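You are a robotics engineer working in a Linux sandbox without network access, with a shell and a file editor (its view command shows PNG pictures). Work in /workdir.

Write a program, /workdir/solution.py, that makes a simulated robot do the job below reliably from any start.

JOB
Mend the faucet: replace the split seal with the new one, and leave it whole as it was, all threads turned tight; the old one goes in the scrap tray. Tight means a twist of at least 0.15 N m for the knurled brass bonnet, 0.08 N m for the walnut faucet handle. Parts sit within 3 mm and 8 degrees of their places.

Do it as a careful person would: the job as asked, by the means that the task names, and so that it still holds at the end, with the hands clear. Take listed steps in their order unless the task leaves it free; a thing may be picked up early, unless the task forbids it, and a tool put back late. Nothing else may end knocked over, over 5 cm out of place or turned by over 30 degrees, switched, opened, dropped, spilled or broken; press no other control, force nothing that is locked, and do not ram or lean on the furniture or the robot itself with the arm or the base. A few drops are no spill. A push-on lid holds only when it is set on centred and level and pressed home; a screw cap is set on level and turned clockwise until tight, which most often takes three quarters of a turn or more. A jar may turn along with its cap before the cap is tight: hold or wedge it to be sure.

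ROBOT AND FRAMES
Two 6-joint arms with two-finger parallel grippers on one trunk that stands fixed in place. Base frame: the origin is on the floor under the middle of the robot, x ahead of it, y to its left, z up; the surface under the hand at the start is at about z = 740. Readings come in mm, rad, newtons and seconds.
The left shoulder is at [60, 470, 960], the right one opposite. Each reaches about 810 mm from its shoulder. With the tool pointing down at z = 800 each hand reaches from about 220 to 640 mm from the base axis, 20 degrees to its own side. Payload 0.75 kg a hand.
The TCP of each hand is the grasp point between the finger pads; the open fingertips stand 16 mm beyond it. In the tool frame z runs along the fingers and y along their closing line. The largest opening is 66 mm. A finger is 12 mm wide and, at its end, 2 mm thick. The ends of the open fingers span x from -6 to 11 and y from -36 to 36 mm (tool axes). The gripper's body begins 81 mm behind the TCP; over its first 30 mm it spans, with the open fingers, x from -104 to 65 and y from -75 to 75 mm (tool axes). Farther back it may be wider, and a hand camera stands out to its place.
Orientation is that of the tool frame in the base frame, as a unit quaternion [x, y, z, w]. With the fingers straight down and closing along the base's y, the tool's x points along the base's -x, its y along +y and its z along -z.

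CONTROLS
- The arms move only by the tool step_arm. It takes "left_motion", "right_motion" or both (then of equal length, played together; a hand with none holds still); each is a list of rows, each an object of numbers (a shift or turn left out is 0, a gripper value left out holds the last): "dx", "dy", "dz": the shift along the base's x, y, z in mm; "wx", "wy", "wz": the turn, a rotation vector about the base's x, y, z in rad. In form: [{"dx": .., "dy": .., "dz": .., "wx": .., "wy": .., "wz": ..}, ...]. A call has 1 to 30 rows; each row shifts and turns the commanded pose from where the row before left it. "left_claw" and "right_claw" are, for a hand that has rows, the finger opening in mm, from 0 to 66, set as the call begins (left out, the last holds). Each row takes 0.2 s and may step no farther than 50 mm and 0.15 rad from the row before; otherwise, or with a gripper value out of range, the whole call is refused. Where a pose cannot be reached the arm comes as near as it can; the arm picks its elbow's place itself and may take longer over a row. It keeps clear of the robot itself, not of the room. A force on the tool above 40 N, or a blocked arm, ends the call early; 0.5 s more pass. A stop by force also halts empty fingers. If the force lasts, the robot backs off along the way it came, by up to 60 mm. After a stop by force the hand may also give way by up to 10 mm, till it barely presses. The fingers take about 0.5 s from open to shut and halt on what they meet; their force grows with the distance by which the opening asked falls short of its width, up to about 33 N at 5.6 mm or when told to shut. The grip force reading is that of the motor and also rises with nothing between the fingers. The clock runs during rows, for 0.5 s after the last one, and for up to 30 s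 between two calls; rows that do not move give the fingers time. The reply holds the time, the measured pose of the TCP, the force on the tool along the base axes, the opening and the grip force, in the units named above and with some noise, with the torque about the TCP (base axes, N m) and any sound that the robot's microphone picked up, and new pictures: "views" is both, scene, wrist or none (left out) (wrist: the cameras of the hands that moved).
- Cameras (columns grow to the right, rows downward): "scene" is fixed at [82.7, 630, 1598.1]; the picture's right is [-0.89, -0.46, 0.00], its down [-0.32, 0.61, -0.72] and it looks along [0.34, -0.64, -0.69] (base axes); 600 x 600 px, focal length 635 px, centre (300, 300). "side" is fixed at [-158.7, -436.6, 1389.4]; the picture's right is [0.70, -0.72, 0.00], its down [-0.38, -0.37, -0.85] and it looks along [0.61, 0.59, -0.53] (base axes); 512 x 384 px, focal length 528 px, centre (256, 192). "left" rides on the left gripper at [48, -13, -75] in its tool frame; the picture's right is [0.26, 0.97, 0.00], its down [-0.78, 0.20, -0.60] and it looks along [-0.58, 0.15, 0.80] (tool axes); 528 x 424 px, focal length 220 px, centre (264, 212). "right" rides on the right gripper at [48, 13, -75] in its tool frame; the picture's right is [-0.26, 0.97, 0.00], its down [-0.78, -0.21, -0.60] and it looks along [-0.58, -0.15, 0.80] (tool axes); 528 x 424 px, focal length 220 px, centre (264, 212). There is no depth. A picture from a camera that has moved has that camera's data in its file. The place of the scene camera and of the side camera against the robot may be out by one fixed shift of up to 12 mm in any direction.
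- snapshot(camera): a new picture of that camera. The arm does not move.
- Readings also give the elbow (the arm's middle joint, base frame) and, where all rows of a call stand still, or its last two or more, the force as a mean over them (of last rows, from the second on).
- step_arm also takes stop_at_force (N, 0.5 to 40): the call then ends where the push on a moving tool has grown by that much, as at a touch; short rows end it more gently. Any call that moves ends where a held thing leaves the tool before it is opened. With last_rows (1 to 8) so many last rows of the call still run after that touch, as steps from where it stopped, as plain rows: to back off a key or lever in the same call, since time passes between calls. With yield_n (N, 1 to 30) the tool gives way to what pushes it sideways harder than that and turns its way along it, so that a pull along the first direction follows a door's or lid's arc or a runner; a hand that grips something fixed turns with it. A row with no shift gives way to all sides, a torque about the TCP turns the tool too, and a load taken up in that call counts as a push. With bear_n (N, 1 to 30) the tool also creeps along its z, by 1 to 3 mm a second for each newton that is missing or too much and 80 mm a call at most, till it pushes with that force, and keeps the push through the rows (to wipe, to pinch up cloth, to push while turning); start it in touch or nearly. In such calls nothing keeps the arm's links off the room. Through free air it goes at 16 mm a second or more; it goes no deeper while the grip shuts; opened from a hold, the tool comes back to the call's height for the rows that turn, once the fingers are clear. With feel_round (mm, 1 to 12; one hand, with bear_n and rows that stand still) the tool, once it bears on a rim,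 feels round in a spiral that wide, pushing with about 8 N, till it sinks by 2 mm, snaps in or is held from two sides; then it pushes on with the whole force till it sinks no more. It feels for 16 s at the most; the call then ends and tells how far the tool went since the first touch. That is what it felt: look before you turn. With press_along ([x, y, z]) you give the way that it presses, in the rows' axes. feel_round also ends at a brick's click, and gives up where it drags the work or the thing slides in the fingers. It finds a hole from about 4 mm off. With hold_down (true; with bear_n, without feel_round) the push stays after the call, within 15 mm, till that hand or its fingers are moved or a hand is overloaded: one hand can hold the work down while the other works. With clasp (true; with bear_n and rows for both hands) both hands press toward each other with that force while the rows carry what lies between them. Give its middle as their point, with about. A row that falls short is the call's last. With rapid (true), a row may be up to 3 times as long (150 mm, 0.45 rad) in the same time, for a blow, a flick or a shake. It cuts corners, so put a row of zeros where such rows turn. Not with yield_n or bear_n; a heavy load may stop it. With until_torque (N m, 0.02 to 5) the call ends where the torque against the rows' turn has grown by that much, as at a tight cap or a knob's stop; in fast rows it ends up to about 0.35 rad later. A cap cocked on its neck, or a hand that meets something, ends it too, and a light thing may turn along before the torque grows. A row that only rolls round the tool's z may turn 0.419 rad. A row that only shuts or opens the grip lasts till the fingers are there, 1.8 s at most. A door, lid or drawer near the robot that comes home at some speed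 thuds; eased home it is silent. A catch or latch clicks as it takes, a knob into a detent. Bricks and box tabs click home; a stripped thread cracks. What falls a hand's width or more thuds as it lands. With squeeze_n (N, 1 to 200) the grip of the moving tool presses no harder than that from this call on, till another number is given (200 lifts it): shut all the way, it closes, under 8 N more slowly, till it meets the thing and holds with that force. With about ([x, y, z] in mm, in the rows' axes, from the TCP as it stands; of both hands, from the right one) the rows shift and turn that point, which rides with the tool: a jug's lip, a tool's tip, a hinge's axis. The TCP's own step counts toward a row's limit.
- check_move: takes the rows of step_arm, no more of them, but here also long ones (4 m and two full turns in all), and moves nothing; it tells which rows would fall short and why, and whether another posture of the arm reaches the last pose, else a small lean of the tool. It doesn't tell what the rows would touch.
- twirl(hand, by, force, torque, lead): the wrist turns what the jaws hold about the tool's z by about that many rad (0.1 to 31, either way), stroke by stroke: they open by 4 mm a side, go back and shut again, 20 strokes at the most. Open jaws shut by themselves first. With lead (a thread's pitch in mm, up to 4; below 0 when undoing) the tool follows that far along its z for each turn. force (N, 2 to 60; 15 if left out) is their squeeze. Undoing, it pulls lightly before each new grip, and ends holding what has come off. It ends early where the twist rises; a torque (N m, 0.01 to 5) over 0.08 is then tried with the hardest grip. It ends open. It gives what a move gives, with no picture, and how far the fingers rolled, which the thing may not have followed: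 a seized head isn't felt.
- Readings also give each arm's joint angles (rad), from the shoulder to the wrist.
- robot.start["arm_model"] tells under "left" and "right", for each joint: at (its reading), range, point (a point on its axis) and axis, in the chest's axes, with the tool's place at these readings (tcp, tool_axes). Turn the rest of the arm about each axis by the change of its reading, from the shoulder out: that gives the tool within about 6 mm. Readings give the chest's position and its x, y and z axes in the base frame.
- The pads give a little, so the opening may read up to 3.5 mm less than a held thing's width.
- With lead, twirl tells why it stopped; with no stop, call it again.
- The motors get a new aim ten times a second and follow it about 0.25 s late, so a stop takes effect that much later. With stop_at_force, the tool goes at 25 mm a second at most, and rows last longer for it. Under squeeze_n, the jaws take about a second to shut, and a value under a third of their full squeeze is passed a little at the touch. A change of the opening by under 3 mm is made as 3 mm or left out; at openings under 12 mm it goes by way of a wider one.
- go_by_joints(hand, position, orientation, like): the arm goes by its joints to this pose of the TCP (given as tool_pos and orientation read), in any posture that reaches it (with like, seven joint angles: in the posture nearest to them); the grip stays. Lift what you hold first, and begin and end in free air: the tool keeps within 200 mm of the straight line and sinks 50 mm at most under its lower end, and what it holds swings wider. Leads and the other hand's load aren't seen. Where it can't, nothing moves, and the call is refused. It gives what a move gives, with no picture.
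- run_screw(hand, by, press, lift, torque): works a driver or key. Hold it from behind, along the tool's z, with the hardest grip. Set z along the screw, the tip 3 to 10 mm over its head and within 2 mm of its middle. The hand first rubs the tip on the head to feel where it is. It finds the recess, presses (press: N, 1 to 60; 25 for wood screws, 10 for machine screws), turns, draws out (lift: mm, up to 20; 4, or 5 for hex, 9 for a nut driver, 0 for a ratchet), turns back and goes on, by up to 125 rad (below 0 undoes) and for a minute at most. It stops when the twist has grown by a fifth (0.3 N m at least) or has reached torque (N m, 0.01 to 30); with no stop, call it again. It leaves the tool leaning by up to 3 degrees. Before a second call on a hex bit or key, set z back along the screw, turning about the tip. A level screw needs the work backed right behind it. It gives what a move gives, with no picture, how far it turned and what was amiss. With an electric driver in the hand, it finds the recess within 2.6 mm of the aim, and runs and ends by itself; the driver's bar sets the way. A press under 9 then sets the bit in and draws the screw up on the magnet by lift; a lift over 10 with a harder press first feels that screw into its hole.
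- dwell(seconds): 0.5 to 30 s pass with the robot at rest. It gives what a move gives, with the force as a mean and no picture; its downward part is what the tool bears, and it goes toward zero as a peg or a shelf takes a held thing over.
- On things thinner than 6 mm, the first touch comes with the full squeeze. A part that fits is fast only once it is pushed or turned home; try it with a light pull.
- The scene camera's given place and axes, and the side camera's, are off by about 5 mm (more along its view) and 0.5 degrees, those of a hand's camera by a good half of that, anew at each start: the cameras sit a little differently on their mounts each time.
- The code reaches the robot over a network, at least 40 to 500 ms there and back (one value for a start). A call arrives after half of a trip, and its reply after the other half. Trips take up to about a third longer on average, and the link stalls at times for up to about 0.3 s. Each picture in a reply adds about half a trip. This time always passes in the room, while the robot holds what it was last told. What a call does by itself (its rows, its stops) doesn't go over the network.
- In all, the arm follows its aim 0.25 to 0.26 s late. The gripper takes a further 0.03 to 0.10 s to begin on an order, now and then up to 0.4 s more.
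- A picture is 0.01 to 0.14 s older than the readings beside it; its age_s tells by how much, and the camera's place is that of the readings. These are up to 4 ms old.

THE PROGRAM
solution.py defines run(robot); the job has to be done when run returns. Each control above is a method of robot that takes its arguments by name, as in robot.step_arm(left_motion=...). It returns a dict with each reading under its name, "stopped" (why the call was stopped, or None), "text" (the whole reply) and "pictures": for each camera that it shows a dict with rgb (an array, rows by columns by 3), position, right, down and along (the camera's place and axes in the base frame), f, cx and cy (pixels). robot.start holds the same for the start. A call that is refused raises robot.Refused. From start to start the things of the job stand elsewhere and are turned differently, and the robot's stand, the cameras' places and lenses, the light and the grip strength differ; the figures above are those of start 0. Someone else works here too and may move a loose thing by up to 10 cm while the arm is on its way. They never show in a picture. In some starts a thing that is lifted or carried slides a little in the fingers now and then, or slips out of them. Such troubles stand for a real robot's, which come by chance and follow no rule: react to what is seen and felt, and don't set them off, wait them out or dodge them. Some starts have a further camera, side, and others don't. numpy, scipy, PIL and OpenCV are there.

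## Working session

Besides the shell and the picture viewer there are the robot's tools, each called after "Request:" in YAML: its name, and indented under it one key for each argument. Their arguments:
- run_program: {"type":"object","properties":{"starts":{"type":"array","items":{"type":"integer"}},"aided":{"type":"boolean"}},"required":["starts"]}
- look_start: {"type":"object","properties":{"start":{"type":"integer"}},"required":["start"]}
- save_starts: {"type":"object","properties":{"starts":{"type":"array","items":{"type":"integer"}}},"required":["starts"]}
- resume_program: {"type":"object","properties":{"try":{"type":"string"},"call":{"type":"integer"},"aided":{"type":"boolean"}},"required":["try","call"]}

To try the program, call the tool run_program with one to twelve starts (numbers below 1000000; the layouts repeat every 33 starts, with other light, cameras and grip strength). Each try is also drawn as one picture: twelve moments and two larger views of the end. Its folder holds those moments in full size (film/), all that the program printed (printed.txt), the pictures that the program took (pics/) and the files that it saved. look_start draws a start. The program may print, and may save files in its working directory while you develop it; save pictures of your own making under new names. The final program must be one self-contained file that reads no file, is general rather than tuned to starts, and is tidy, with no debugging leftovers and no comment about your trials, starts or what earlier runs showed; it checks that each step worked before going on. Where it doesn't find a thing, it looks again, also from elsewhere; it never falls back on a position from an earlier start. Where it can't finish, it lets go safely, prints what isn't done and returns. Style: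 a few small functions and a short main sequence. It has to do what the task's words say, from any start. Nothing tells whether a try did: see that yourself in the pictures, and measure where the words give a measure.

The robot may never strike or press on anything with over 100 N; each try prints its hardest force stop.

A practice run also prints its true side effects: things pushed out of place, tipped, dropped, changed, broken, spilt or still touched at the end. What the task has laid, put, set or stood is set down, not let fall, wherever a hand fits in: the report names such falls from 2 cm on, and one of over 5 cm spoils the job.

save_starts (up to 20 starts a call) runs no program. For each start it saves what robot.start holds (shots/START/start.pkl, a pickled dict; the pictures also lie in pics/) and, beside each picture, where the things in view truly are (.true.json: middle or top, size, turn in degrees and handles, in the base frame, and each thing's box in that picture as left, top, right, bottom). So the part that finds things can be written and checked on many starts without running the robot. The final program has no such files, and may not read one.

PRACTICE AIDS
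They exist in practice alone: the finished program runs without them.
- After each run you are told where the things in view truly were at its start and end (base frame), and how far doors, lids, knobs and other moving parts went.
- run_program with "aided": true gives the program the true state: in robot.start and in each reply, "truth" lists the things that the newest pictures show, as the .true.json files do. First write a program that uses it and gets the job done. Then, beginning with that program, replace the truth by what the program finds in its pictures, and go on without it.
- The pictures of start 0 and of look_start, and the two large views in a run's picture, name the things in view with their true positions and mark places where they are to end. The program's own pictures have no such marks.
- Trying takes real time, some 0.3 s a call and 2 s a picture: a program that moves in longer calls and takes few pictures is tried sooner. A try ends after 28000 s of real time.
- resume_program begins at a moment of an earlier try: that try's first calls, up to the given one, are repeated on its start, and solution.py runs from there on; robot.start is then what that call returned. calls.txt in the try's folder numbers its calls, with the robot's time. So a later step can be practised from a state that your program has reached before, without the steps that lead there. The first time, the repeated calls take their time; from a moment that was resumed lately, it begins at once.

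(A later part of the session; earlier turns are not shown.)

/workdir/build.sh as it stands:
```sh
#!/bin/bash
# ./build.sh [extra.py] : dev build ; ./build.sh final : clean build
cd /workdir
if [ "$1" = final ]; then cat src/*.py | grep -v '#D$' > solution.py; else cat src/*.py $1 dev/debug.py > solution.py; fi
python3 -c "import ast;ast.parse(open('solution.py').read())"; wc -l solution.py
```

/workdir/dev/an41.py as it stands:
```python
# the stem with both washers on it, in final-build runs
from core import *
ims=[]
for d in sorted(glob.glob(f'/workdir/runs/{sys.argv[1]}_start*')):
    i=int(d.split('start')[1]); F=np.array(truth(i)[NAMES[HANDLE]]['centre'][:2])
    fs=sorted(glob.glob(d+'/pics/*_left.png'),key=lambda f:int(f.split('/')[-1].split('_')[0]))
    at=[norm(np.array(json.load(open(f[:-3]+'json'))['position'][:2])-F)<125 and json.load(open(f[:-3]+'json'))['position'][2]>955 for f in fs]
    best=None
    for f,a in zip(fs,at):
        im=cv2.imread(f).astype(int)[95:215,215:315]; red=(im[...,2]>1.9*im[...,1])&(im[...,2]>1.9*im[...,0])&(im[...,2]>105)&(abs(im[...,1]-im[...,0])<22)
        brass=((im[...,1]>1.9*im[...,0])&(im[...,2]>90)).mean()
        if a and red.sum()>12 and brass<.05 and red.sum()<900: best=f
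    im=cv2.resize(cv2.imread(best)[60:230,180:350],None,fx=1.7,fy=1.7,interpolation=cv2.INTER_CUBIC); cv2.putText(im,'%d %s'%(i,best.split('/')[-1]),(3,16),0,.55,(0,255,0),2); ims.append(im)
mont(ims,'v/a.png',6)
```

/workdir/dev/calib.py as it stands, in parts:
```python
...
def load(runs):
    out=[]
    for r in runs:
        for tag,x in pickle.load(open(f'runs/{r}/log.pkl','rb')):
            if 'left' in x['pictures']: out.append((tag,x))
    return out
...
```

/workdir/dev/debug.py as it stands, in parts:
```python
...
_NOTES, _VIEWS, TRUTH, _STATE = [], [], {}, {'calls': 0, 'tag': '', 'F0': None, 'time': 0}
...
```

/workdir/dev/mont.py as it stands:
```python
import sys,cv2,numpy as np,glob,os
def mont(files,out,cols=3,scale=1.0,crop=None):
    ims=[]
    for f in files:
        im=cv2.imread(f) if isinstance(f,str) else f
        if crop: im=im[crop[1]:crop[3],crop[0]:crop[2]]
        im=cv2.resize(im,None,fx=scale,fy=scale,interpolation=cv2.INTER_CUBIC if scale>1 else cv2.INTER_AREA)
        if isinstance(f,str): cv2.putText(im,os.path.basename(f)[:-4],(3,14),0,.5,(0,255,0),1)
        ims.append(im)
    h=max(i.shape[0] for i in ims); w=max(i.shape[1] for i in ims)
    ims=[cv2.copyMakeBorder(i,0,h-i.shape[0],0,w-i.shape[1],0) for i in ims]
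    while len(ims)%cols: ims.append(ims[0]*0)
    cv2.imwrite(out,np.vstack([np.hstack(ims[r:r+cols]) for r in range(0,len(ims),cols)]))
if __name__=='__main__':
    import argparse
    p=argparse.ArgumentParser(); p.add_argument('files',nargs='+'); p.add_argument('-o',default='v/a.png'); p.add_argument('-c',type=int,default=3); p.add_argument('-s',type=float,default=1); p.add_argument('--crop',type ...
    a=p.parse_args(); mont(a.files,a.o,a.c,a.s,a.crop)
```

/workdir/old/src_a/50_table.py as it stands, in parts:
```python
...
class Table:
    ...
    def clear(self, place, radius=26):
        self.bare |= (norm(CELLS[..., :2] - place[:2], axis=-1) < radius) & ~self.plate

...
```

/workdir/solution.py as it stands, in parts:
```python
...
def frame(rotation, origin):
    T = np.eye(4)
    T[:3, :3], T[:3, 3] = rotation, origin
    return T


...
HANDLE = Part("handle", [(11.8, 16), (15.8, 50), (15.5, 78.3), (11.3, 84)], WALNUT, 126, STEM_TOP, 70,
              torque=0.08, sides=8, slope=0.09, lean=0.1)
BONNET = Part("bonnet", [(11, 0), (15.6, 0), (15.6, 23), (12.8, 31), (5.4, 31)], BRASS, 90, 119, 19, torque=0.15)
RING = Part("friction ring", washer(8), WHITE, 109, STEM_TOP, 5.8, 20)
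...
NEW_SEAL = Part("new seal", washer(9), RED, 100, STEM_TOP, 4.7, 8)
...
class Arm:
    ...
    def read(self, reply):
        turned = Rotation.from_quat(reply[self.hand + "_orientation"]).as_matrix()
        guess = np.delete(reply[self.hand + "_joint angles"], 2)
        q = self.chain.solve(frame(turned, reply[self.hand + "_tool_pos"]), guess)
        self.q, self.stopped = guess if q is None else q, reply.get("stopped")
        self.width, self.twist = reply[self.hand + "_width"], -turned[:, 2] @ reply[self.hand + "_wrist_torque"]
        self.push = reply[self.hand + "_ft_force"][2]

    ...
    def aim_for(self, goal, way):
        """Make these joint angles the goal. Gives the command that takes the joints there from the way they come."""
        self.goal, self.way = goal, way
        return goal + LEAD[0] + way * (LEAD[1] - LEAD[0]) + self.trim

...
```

View /workdir/v/b.png

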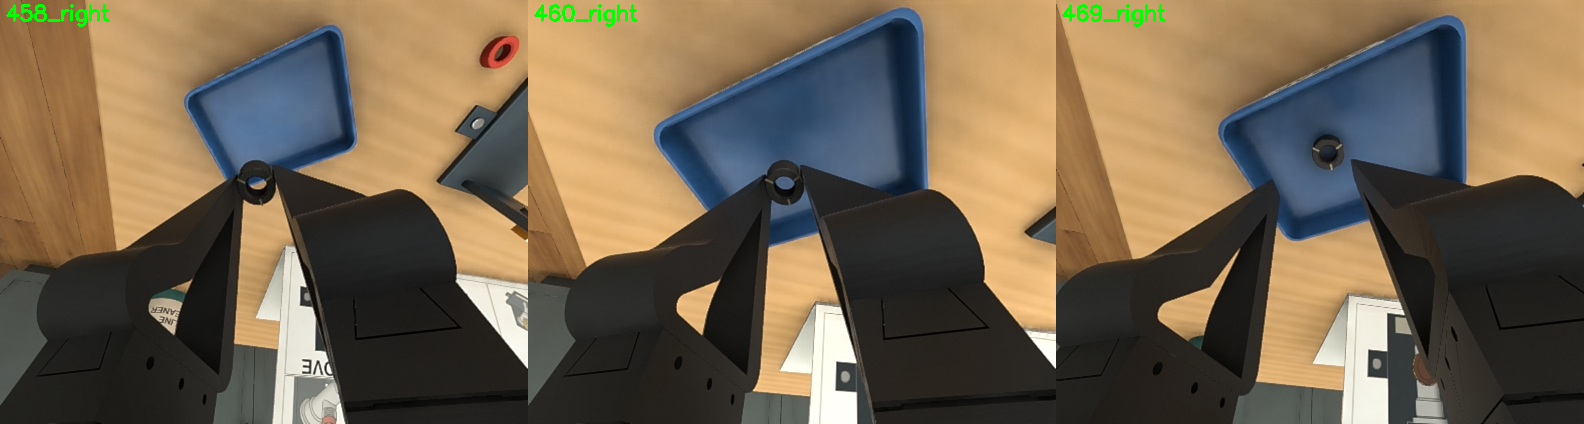

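```bash
cd /workdir && timeout 560 python3 dev/mock.py 2>&1 | cut -c1-60 | tr '\n' '|'; echo; ./build.sh final && md5sum solution.py && awk 'length>120{print FILENAME": "FNR": "length}' solution.py; grep -n "note(\|tag(\|keep(\|true_at\|truth\|_STATE\|open(\|pickle\|#D" solution.py; cp -r src old/src_run053; cp solution.py old/solution_run053.py
```

```text
0 [470. 110.] 336 3s |1 [420. 110.] 359 4s |2 [370.  60.] 359 4s |3 [370.  60.] 341 5s |4 [470.  60.] 418 4s |5 [470.  60.] 418 4s |6 [370.  60.] 314 5s |7 [420. 110.] 359 5s |8 [470. 160.] 314 3s |9 [470. 210.] 313 2s |10 [370.  60.] 341 4s |11 [470.  60.] 418 4s |12 [420.  10.] 436 6s |13 [420. 110.] 341 4s |14 [470. 160.] 332 4s |15 [470.  60.] 418 4s |16 [420. 110.] 360 5s |17 [470.  60.] 418 4s |18 [470.  60.] 418 4s |19 [370.  60.] 359 4s |20 [470. 210.] 313 3s |21 [420.  10.] 436 5s |22 [470.  60.] 418 4s |23 [370.  60.] 341 5s |24 [470.  60.] 419 5s |25 [370.  60.] 314 4s |26 [470.  60.] 418 5s |27 [470.  60.] 418 4s |28 [420. 110.] 341 4s |29 [370.  60.] 342 4s |30 [420.  10.] 418 5s |31 [370.  10.] 363 4s |32 [470. 160.] 341 3s |
1539 solution.py
fa7539529277e7cba5aebbb4791dae53  solution.py
```

Request:
run_program:
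  starts: [148,160,161,162,163,164,165,166,167,168,169,170]

```text
start 148: the program ran to its end; ended at 1008 s after 669 calls; force stops 0; side effects: none; picture: runs/053_start148/film.png
truly, at the start (base frame, mm): new seal middle [458.0, 21.0, 744.0], turned 120.0 degrees; knurled brass bonnet middle [420.0, 110.0, 845.0], turned -90.0 degrees; walnut faucet handle middle [420.0, 110.0, 908.0], turned -90.0 degrees; scrap top [394.0, -97.0, 744.0], turned -93.0 degrees; scrap tray middle [394.0, -97.0, 753.0], turned -93.0 degrees; peg board middle [397.0, 339.0, 751.0], turned -108.0 degrees; leaflet middle [629.0, 138.0, 873.0], turned -88.0 degrees
truly, at the end (base frame, mm): knurled brass bonnet middle [420.0, 110.0, 846.0], turned -10.0 degrees; walnut faucet handle middle [420.0, 110.0, 908.0], turned -163.0 degrees; split seal middle [393.0, -103.0, 748.0], turned -52.0 degrees; scrap top [394.0, -97.0, 744.0], turned -93.0 degrees; peg board middle [397.0, 339.0, 751.0], turned -108.0 degrees
The faucet is mended.

start 160: the program ran to its end; ended at 992 s after 663 calls; force stops 0; side effects: none; picture: runs/053_start160/film.png
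truly, at the start (base frame, mm): new seal middle [324.0, -9.0, 744.0], turned 81.0 degrees; knurled brass bonnet middle [420.0, 110.0, 845.0], turned -90.0 degrees; walnut faucet handle middle [420.0, 110.0, 908.0], turned -90.0 degrees; scrap top [425.0, -95.0, 744.0], turned 94.0 degrees; scrap tray middle [425.0, -95.0, 753.0], turned 94.0 degrees; peg board middle [419.0, 381.0, 751.0], turned -82.0 degrees
truly, at the end (base frame, mm): new seal middle [419.0, 111.0, 845.0], turned 78.0 degrees; knurled brass bonnet middle [420.0, 110.0, 846.0], turned -55.0 degrees; walnut faucet handle middle [420.0, 110.0, 908.0], turned -163.0 degrees; split seal middle [425.0, -102.0, 748.0], turned 20.0 degrees; scrap top [426.0, -95.0, 744.0], turned 94.0 degrees; peg board middle [419.0, 381.0, 751.0], turned -82.0 degrees
The faucet is mended.

start 161: the program ran to its end; ended at 1057 s after 592 calls; force stops 0; side effects: none; picture: runs/053_start161/film.png
truly, at the start (base frame, mm): new seal middle [276.0, -20.0, 744.0], turned 171.0 degrees; knurled brass bonnet middle [370.0, 60.0, 845.0], turned -90.0 degrees; walnut faucet handle middle [370.0, 60.0, 908.0], turned -90.0 degrees; scrap top [374.0, -106.0, 744.0], turned -89.0 degrees; scrap tray middle [374.0, -106.0, 753.0], turned -89.0 degrees; leaflet middle [587.0, 51.0, 873.0], turned -94.0 degrees; peg board middle [375.0, 307.0, 751.0], turned -88.0 degrees
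truly, at the end (base frame, mm): new seal middle [370.0, 60.0, 844.0], turned -170.0 degrees; knurled brass bonnet middle [370.0, 60.0, 846.0], turned -169.0 degrees; walnut faucet handle middle [370.0, 60.0, 908.0], turned -163.0 degrees; split seal middle [373.0, -113.0, 748.0], turned -10.0 degrees; scrap top [374.0, -106.0, 744.0], turned -89.0 degrees; peg board middle [375.0, 307.0, 751.0], turned -88.0 degrees; scrap tray middle [374.0, -106.0, 753.0], turned -89.0 degrees
The faucet is mended.

start 162: the program ran to its end; ended at 1423 s after 891 calls; force stops 0; side effects: none; picture: runs/053_start162/film.png
truly, at the start (base frame, mm): new seal middle [294.0, -89.0, 744.0], turned -156.0 degrees; knurled brass bonnet middle [420.0, 10.0, 845.0], turned -90.0 degrees; walnut faucet handle middle [420.0, 10.0, 908.0], turned -90.0 degrees; scrap top [420.0, -202.0, 744.0], turned 0.0 degrees; peg board middle [326.0, 209.0, 751.0], turned -119.0 degrees; scrap tray middle [420.0, -202.0, 753.0], turned 0.0 degrees
truly, at the end (base frame, mm): new seal middle [420.0, 10.0, 844.0], turned -128.0 degrees; knurled brass bonnet middle [420.0, 10.0, 846.0], turned -139.0 degrees; walnut faucet handle middle [420.0, 10.0, 909.0], turned -113.0 degrees; split seal middle [423.0, -210.0, 748.0], turned 20.0 degrees; scrap top [420.0, -202.0, 744.0], turned 0.0 degrees; peg board middle [326.0, 209.0, 751.0], turned -119.0 degrees; scrap tray middle [420.0, -202.0, 753.0], turned 0.0 degrees
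Trouble: the bonnet sticks on the stem
The faucet is mended.

start 163: the program ran to its end; ended at 1123 s after 780 calls; force stops 0; side effects: none; picture: runs/053_start163/film.png
truly, at the start (base frame, mm): new seal middle [294.0, 95.0, 744.0], turned 126.0 degrees; knurled brass bonnet middle [370.0, 10.0, 845.0], turned -90.0 degrees; walnut faucet handle middle [370.0, 10.0, 908.0], turned -90.0 degrees; scrap top [346.0, -156.0, 744.0], turned 147.0 degrees; scrap tray middle [346.0, -156.0, 753.0], turned 147.0 degrees; peg board middle [359.0, 287.0, 751.0], turned -102.0 degrees; leaflet middle [581.0, 38.0, 873.0], turned -91.0 degrees
truly, at the end (base frame, mm): new seal middle [370.0, 10.0, 845.0], turned 168.0 degrees; knurled brass bonnet middle [370.0, 10.0, 846.0], turned -166.0 degrees; walnut faucet handle middle [370.0, 10.0, 908.0], turned -68.0 degrees; split seal middle [347.0, -161.0, 748.0], turned 69.0 degrees; scrap top [346.0, -156.0, 744.0], turned 147.0 degrees; peg board middle [359.0, 287.0, 751.0], turned -102.0 degrees; scrap tray middle [346.0, -156.0, 753.0], turned 147.0 degrees
The faucet is mended.

start 164: the program ran to its end; ended at 1067 s after 588 calls; force stops 0; side effects: none; picture: runs/053_start164/film.png
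truly, at the start (base frame, mm): new seal middle [334.0, -135.0, 744.0], turned -165.0 degrees; knurled brass bonnet middle [470.0, 160.0, 845.0], turned -90.0 degrees; walnut faucet handle middle [470.0, 160.0, 908.0], turned -90.0 degrees; scrap top [320.0, 146.0, 744.0], turned -95.0 degrees; scrap tray middle [320.0, 146.0, 753.0], turned -95.0 degrees
truly, at the end (base frame, mm): new seal middle [470.0, 160.0, 844.0], turned -145.0 degrees; knurled brass bonnet middle [470.0, 160.0, 845.0], turned 171.0 degrees; walnut faucet handle middle [470.0, 160.0, 908.0], turned -164.0 degrees; split seal middle [319.0, 143.0, 748.0], turned -59.0 degrees; scrap top [320.0, 146.0, 744.0], turned -95.0 degrees; peg board middle [410.0, 442.0, 751.0], turned -70.0 degrees; scrap tray middle [320.0, 146.0, 753.0], turned -95.0 degrees
The faucet is mended.

start 165: the program ran to its end; ended at 1122 s after 728 calls; force stops 0; side effects: none; picture: runs/053_start165/film.png
truly, at the start (base frame, mm): new seal middle [318.0, -73.0, 744.0], turned 6.0 degrees; knurled brass bonnet middle [470.0, 110.0, 845.0], turned -90.0 degrees; walnut faucet handle middle [470.0, 110.0, 908.0], turned -90.0 degrees; scrap top [451.0, -19.0, 744.0], turned 6.0 degrees; peg board middle [311.0, 241.0, 751.0], turned -100.0 degrees; scrap tray middle [451.0, -19.0, 753.0], turned 6.0 degrees
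truly, at the end (base frame, mm): new seal middle [470.0, 110.0, 845.0], turned 33.0 degrees; knurled brass bonnet middle [470.0, 110.0, 846.0], turned 98.0 degrees; walnut faucet handle middle [470.0, 110.0, 908.0], turned -79.0 degrees; split seal middle [453.0, -23.0, 748.0], turned -138.0 degrees; scrap top [451.0, -19.0, 744.0], turned 6.0 degrees; peg board middle [311.0, 241.0, 751.0], turned -100.0 degrees
Trouble: the new seal is not where it was
The faucet is mended.

start 166: the program ran to its end; ended at 1145 s after 747 calls; force stops 0; side effects: none; picture: runs/053_start166/film.png
truly, at the start (base frame, mm): new seal middle [325.0, -98.0, 744.0], turned -137.0 degrees; knurled brass bonnet middle [420.0, 110.0, 845.0], turned -90.0 degrees; walnut faucet handle middle [420.0, 110.0, 908.0], turned -90.0 degrees; scrap top [449.0, -130.0, 744.0], turned 75.0 degrees; scrap tray middle [449.0, -130.0, 753.0], turned 75.0 degrees; peg board middle [336.0, 338.0, 751.0], turned -56.0 degrees
truly, at the end (base frame, mm): new seal middle [420.0, 110.0, 845.0], turned -165.0 degrees; knurled brass bonnet middle [420.0, 110.0, 846.0], turned -169.0 degrees; walnut faucet handle middle [420.0, 110.0, 908.0], turned -91.0 degrees; split seal middle [453.0, -137.0, 748.0], turned -140.0 degrees; scrap top [448.0, -130.0, 744.0], turned 75.0 degrees; peg board middle [336.0, 338.0, 751.0], turned -56.0 degrees
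Trouble: the left arm was stopped (stopped in row 5 (left hand): the held thing left the tool; the commanded pose is now the measured one)
Trouble: the friction ring is not where it was
Trouble: the handle is not where it was
Trouble: the place for the handle has changed
The faucet is mended.

start 167: the program ran to its end; ended at 898 s after 588 calls; force stops 0; side effects: none; picture: runs/053_start167/film.png
truly, at the start (base frame, mm): new seal middle [396.0, -77.0, 744.0], turned -167.0 degrees; knurled brass bonnet middle [370.0, 60.0, 845.0], turned -90.0 degrees; walnut faucet handle middle [370.0, 60.0, 908.0], turned -90.0 degrees; scrap top [357.0, -186.0, 744.0], turned -20.0 degrees; scrap tray middle [357.0, -186.0, 753.0], turned -20.0 degrees; peg board middle [318.0, 272.0, 751.0], turned -57.0 degrees; leaflet middle [589.0, 88.0, 873.0], turned -93.0 degrees
truly, at the end (base frame, mm): new seal middle [370.0, 60.0, 844.0], turned 111.0 degrees; knurled brass bonnet middle [370.0, 60.0, 846.0], turned -153.0 degrees; walnut faucet handle middle [370.0, 60.0, 908.0], turned -163.0 degrees; split seal middle [361.0, -195.0, 748.0], turned -51.0 degrees; scrap top [357.0, -186.0, 744.0], turned -20.0 degrees; peg board middle [318.0, 272.0, 751.0], turned -57.0 degrees; scrap tray middle [357.0, -186.0, 753.0], turned -20.0 degrees
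The faucet is mended.

start 168: the program ran to its end; ended at 989 s after 619 calls; force stops 0; side effects: none; picture: runs/053_start168/film.png
truly, at the start (base frame, mm): new seal middle [279.0, -37.0, 744.0], turned -103.0 degrees; knurled brass bonnet middle [370.0, 60.0, 845.0], turned -90.0 degrees; walnut faucet handle middle [370.0, 60.0, 908.0], turned -90.0 degrees; scrap top [371.0, -173.0, 744.0], turned 35.0 degrees; scrap tray middle [371.0, -173.0, 753.0], turned 35.0 degrees; leaflet middle [585.0, 152.0, 873.0], turned -86.0 degrees; peg board middle [328.0, 342.0, 751.0], turned -110.0 degrees
truly, at the end (base frame, mm): new seal middle [370.0, 60.0, 845.0], turned -128.0 degrees; knurled brass bonnet middle [370.0, 60.0, 846.0], turned -12.0 degrees; walnut faucet handle middle [370.0, 60.0, 908.0], turned 180.0 degrees; split seal middle [375.0, -179.0, 748.0], turned 107.0 degrees; scrap top [372.0, -172.0, 744.0], turned 35.0 degrees; peg board middle [328.0, 342.0, 751.0], turned -110.0 degrees; scrap tray middle [372.0, -172.0, 753.0], turned 35.0 degrees
Trouble: the split seal is not where it was
The faucet is mended.

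start 169: the program ran to its end; ended at 1513 s after 904 calls; force stops 0; side effects: none; picture: runs/053_start169/film.png
truly, at the start (base frame, mm): new seal middle [357.0, -34.0, 744.0], turned 86.0 degrees; knurled brass bonnet middle [470.0, 60.0, 845.0], turned -90.0 degrees; walnut faucet handle middle [470.0, 60.0, 908.0], turned -90.0 degrees; scrap top [526.0, -135.0, 744.0], turned -131.0 degrees; peg board middle [414.0, 261.0, 751.0], turned -62.0 degrees; scrap tray middle [526.0, -135.0, 753.0], turned -131.0 degrees
truly, at the end (base frame, mm): new seal middle [470.0, 60.0, 844.0], turned 27.0 degrees; knurled brass bonnet middle [470.0, 60.0, 845.0], turned -84.0 degrees; walnut faucet handle middle [470.0, 60.0, 908.0], turned -121.0 degrees; split seal middle [533.0, -142.0, 748.0], turned -139.0 degrees; scrap top [526.0, -135.0, 744.0], turned -131.0 degrees; peg board middle [414.0, 261.0, 751.0], turned -62.0 degrees
The faucet is mended.

start 170: the program ran to its end; ended at 1222 s after 837 calls; force stops 0; side effects: none; picture: runs/053_start170/film.png
truly, at the start (base frame, mm): new seal middle [318.0, -31.0, 744.0], turned -159.0 degrees; knurled brass bonnet middle [470.0, 60.0, 845.0], turned -90.0 degrees; walnut faucet handle middle [470.0, 60.0, 908.0], turned -90.0 degrees; scrap top [487.0, -87.0, 744.0], turned -75.0 degrees; peg board middle [442.0, 291.0, 751.0], turned -110.0 degrees; scrap tray middle [487.0, -87.0, 753.0], turned -75.0 degrees
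truly, at the end (base frame, mm): new seal middle [470.0, 60.0, 844.0], turned -148.0 degrees; knurled brass bonnet middle [470.0, 60.0, 846.0], turned -80.0 degrees; walnut faucet handle middle [470.0, 60.0, 908.0], turned -123.0 degrees; split seal middle [493.0, -91.0, 748.0], turned -90.0 degrees; scrap top [487.0, -87.0, 744.0], turned -75.0 degrees; peg board middle [442.0, 291.0, 751.0], turned -110.0 degrees
The faucet is mended.
```

```bash
cd /workdir; python3 dev/an41.py 053; python3 - <<'E'
import cv2,numpy as np,glob,os,sys
sys.path.insert(0,'dev')
from mont import mont
fs=sorted(glob.glob('runs/053_start166/pics/*.png'),key=lambda f:int(os.path.basename(f).split('_')[0]))[12:]
print(len(fs))
ims=[cv2.putText(cv2.resize(cv2.imread(f),(176,141),interpolation=cv2.INTER_AREA),os.path.basename(f)[:-4],(2,135),0,.45,(0,255,0),1) for f in fs]
mont(ims,'v/b.png',11)
E
cat dev/peek.py; cat dev/debug.py; grep -n snapshot runs/051_start148/calls.txt | sed -n 44,50p
```

```text
88
def run(robot):
    for cam in ("right", "side"):
        r = robot.snapshot(camera=cam)
        for t in r.get("truth") or []:
            if t["name"] in ("scrap tray", "split seal"):
                print(cam, t["name"], t["centre"], t.get("tilt"), t.get("foot_top_z"))
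    s = robot.start
    print(s["right_tool_pos"], s["right_width"], s["right_ft_force"], s["right_grasp_force"])


import pickle as _pk, time as _tm, traceback as _tb
np.set_printoptions(precision=1, suppress=True, linewidth=250)
_NOTES, _VIEWS, TRUTH, _STATE = [], [], {}, {'calls': 0, 'tag': '', 'F0': None, 'time': 0}
_NAMES = {HANDLE: 'walnut faucet handle', BONNET: 'knurled brass bonnet', RING: 'white friction ring', OLD_SEAL: 'split seal', NEW_SEAL: 'new seal'}
def true_at(part):
    t = TRUTH.get(_NAMES.get(part, part))
    if t is None or _STATE['F0'] is None: return None
    return str(np.r_[t['centre'][:2], t['foot_top_z'][0]] - _STATE['F0']) + ('' if not t['tilt'] else ' tilt %s' % t['tilt']) + ('' if t['call'] >= _STATE['calls'] - 1 else ' (old)')
def note(*a):
    _NOTES.append('%d ' % _STATE['calls'] + ' '.join(('%.2f' % x if isinstance(x, (float, np.floating)) else str(x)) for x in a))
def tag(t):
    _STATE['tag'] = t; note('##', t, 't=%.0f' % _STATE['time'])
def keep(arm, view):
    note('view', len(_VIEWS), _STATE['tag'])
    _VIEWS.append(dict(view=view, tag=_STATE['tag'], hand=arm.hand, tool=arm.tool(view.q), truth=dict(TRUTH), call=_STATE['calls'], F0=_STATE['F0'], point=np.array(arm.point), upright=arm.upright, held=arm.held and arm.held.name, focal=view.focal))
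class Proxy:
    def __init__(s, robot):
        s._r, s.start, s.Refused = robot, robot.start, robot.Refused; s._see(robot.start)
    def _see(s, r):
        _STATE['time'] = r.get('time_s', _STATE['time'])
        for t in r.get('truth') or []:
            old = TRUTH.get(t['name'])
            if old and 'centre' in t and t['name'] in ('scrap tray', 'peg board') and norm(np.subtract(old['centre'], t['centre'])) > 2: note('MOVED', t['name'], old['centre'], t['centre'])
            TRUTH[t['name']] = dict(t, call=_STATE['calls'])
        if _STATE['F0'] is None and _NAMES[HANDLE] in TRUTH: _STATE['F0'] = np.array([*TRUTH[_NAMES[HANDLE]]['centre'][:2], 740])
        heard = [l for l in r.get('text', '').split('\n') if 'sound' in l or 'hear' in l]
        if heard: note('SOUND', heard)
    def __getattr__(s, name):
        def call(**kw):
            r = getattr(s._r, name)(**kw); _STATE['calls'] += 1; s._see(r); return r
        return call
_run = run
def run(robot):
    t0 = _tm.process_time()
    try: _run(Proxy(robot))
    except Exception: note(_tb.format_exc()); print(_tb.format_exc()[-600:])
    tag('end')
    open('notes.txt', 'w').write('\n'.join(_NOTES) + '\n')
    for v in _VIEWS:
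        w = v.pop('view'); v.update(rgb=w.rgb.astype('u1'), pose=w.pose, q=w.q, width=w.width)
    _pk.dump(_VIEWS, open('views.pkl', 'wb'))
    print('cpu %.0f s, %d views' % (_tm.process_time() - t0, len(_VIEWS)))
329:329 516.2 s snapshot
333:333 529.5 s snapshot
336:336 537.1 s snapshot
342:342 548.3 s snapshot
345:345 554.8 s snapshot
348:348 562.5 s snapshot
354:354 573.5 s snapshot
```

View /workdir/v/a.png

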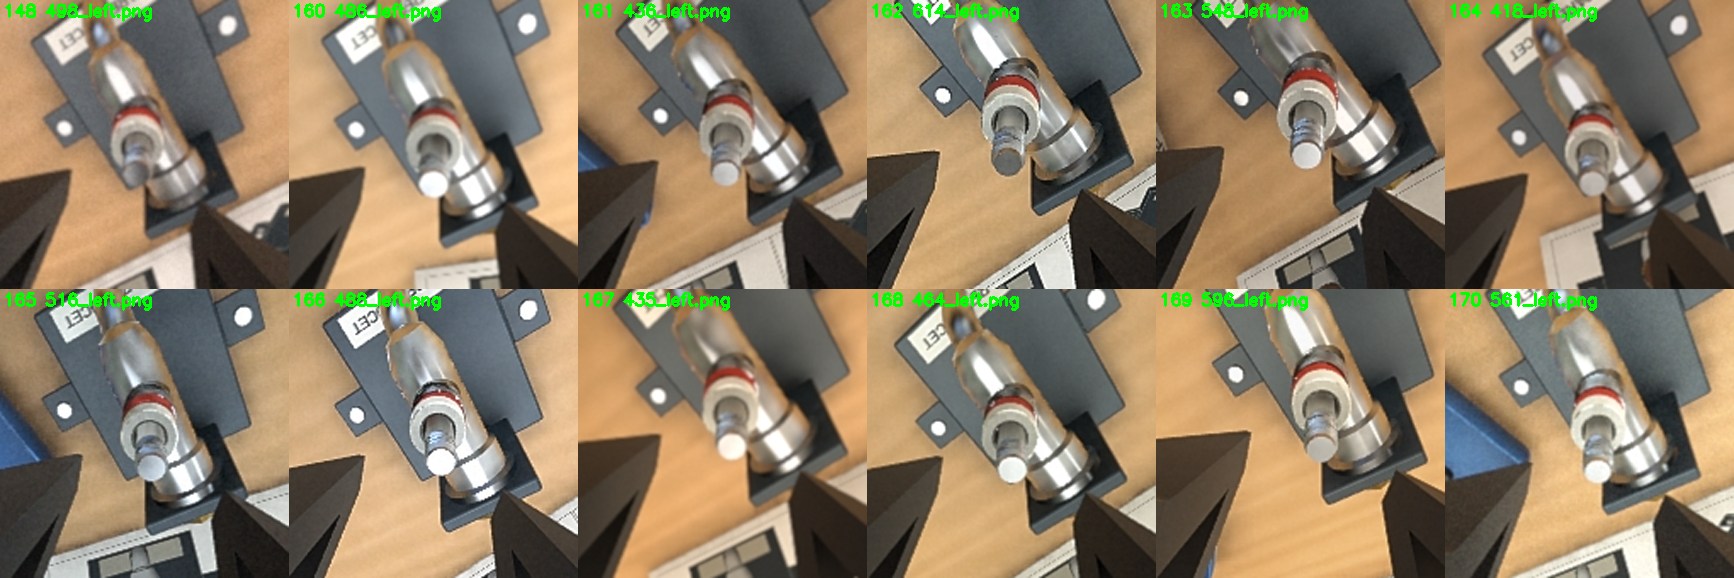

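View /workdir/v/b.png

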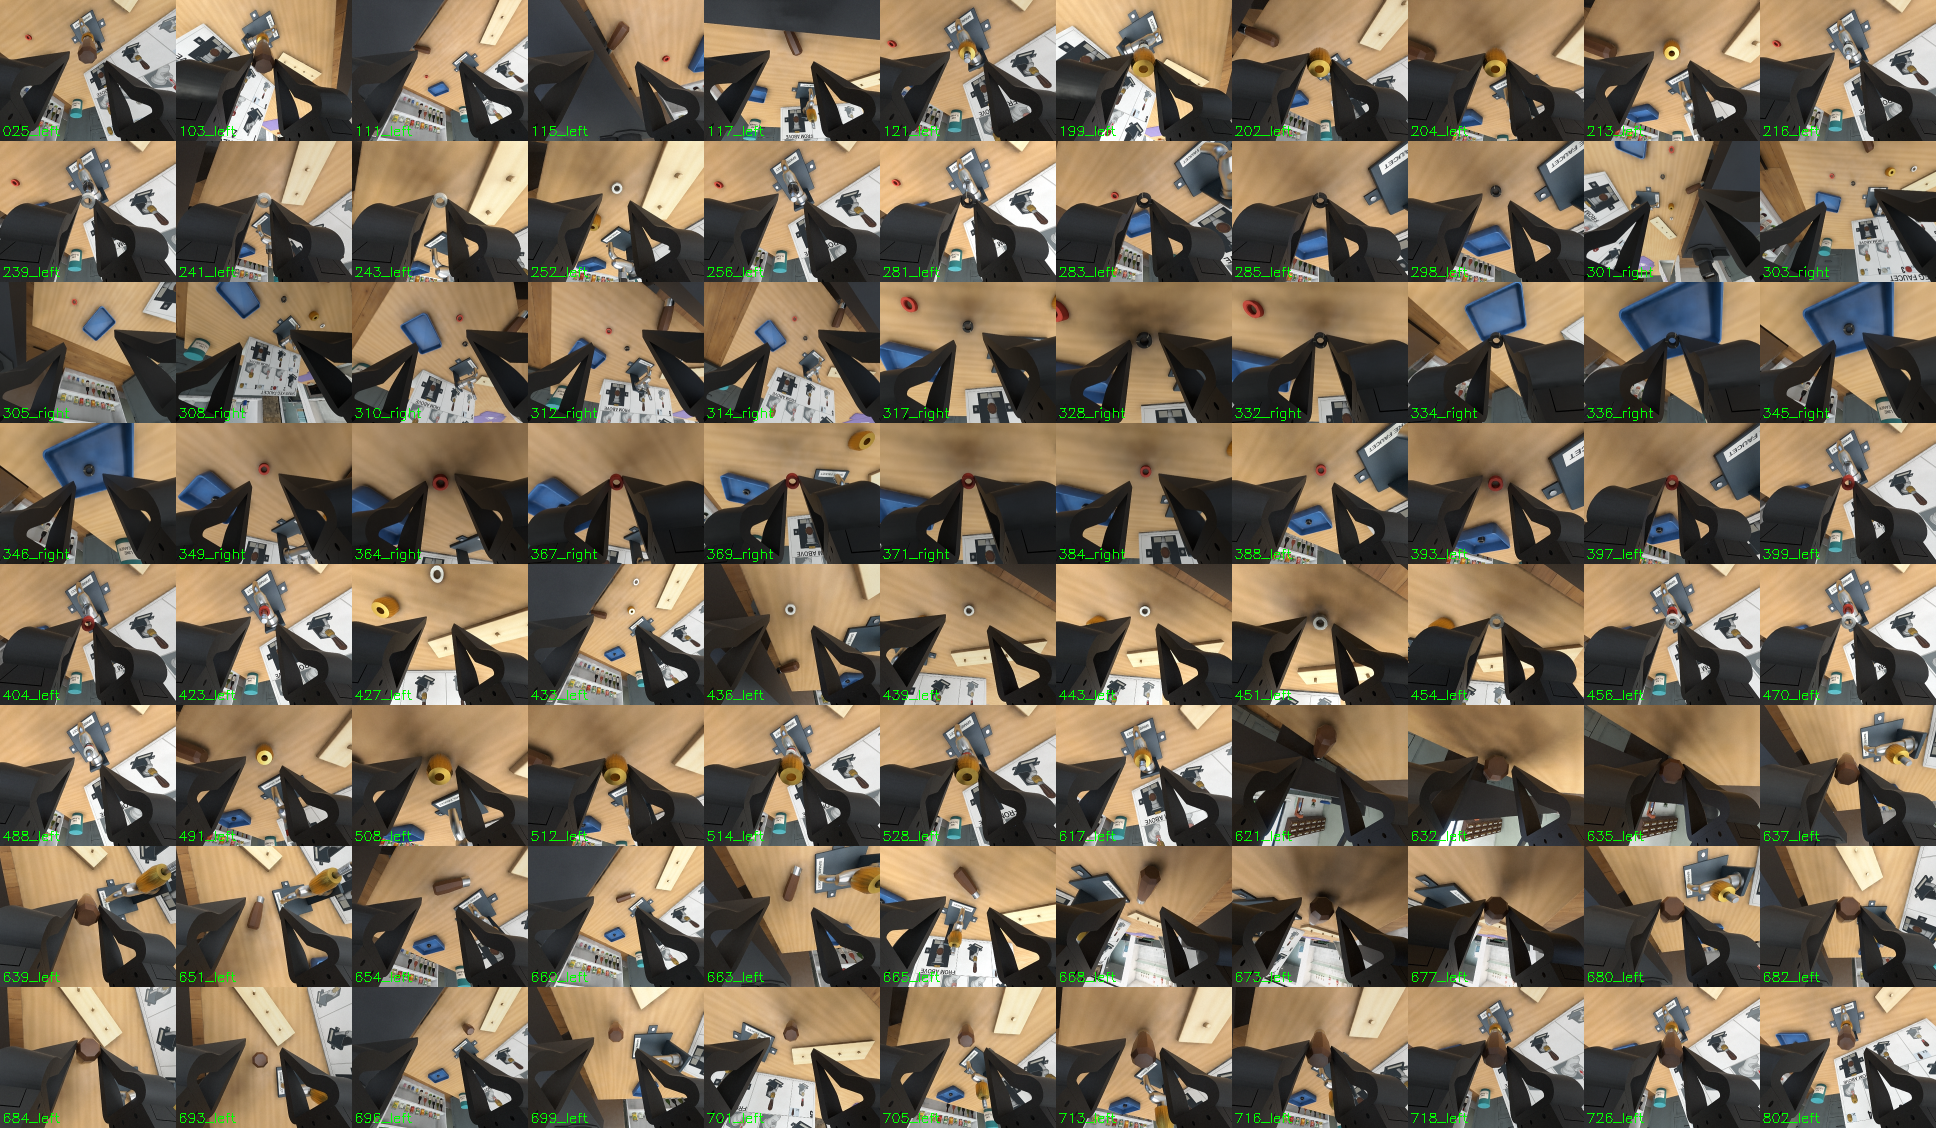

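```bash
cd /workdir && python3 - <<'E'
import pickle,numpy as np,json
s=pickle.load(open('shots/148/start.pkl','rb'))
s['pictures']={h:{k:v for k,v in p.items() if k!='rgb'} for h,p in s['pictures'].items()}; s.pop('text',None); s.pop('truth',None)
txt=json.dumps(s,default=lambda a:np.asarray(a).tolist())
open('dev/e17.py','w').write('''

# resumed after the old seal is in the tray
import json as _js
_START = _js.loads(%r)
_Job = Job
def Job(robot):
    now, robot.start = robot.start, _START
    job = _Job(robot); _STATE['F0'] = np.array([420., 110, 740])
    now = robot.dwell(seconds=0.5)
    for arm in (job.left, job.right):
        arm.read(now); arm.aim = arm.aim_for(arm.q, 0.5)
    return job
_survey = survey
def survey(job):
    _survey(job); job.table.stem.clear()
    for p, c in ((RING, (273, 201)), (BONNET, (272, 25)), (HANDLE, (304, 111))):
        job.table.places[p] = frame(np.eye(3), [c[0] - 420, c[1] - 110, 0])
    print('seal', job.table.places.get(NEW_SEAL, np.eye(4))[:3, 3] + _STATE['F0'])
STEPS = STEPS[4:]
''' % txt)
E
./build.sh dev/e17.py; tail -3 runs/051_start148/calls.txt
```

```text
1644 solution.py
475 816.4 s step_arm
476 817.6 s step_arm
477 820.4 s step_arm
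```

Request:
resume_program:
  try: "051_start148"
  call: 477
  aided: true

```text
start 148: the program ran to its end; ended at 1435 s after 415 calls; force stops 0; side effects: none; picture: runs/054_start148/film.png
truly, at the start (base frame, mm): new seal middle [458.0, 21.0, 744.0], turned 120.0 degrees; knurled brass bonnet middle [420.0, 110.0, 845.0], turned -90.0 degrees; walnut faucet handle middle [420.0, 110.0, 908.0], turned -90.0 degrees; scrap top [394.0, -97.0, 744.0], turned -93.0 degrees; scrap tray middle [394.0, -97.0, 753.0], turned -93.0 degrees; peg board middle [397.0, 339.0, 751.0], turned -108.0 degrees; leaflet middle [629.0, 138.0, 873.0], turned -88.0 degrees
truly, at the end (base frame, mm): knurled brass bonnet middle [420.0, 110.0, 846.0], turned 7.0 degrees; walnut faucet handle middle [420.0, 110.0, 908.0], turned -177.0 degrees; split seal middle [397.0, -102.0, 748.0], turned 111.0 degrees; scrap top [394.0, -97.0, 744.0], turned -93.0 degrees; peg board middle [397.0, 339.0, 751.0], turned -108.0 degrees
seal [467.4 -51.  740. ]
The faucet is mended.
cpu 14 s, 51 views
```

```bash
cd /workdir && ./build.sh final && md5sum solution.py; python3 - <<'E'
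import sys; sys.path.insert(0,'dev')
from core import *
V=[v for v in load('054_start148') if v.tag in('pick new seal','on new seal','on friction ring')]
V=V[:3]+V[-1:]
mont([cv2.putText(v.rgb[...,::-1].copy(),v.tag+' '+v.hand,(5,20),0,.6,(0,255,0),2) for v in V],'v/b.png',4)
E
```

```text
1539 solution.py
fa7539529277e7cba5aebbb4791dae53  solution.py
```

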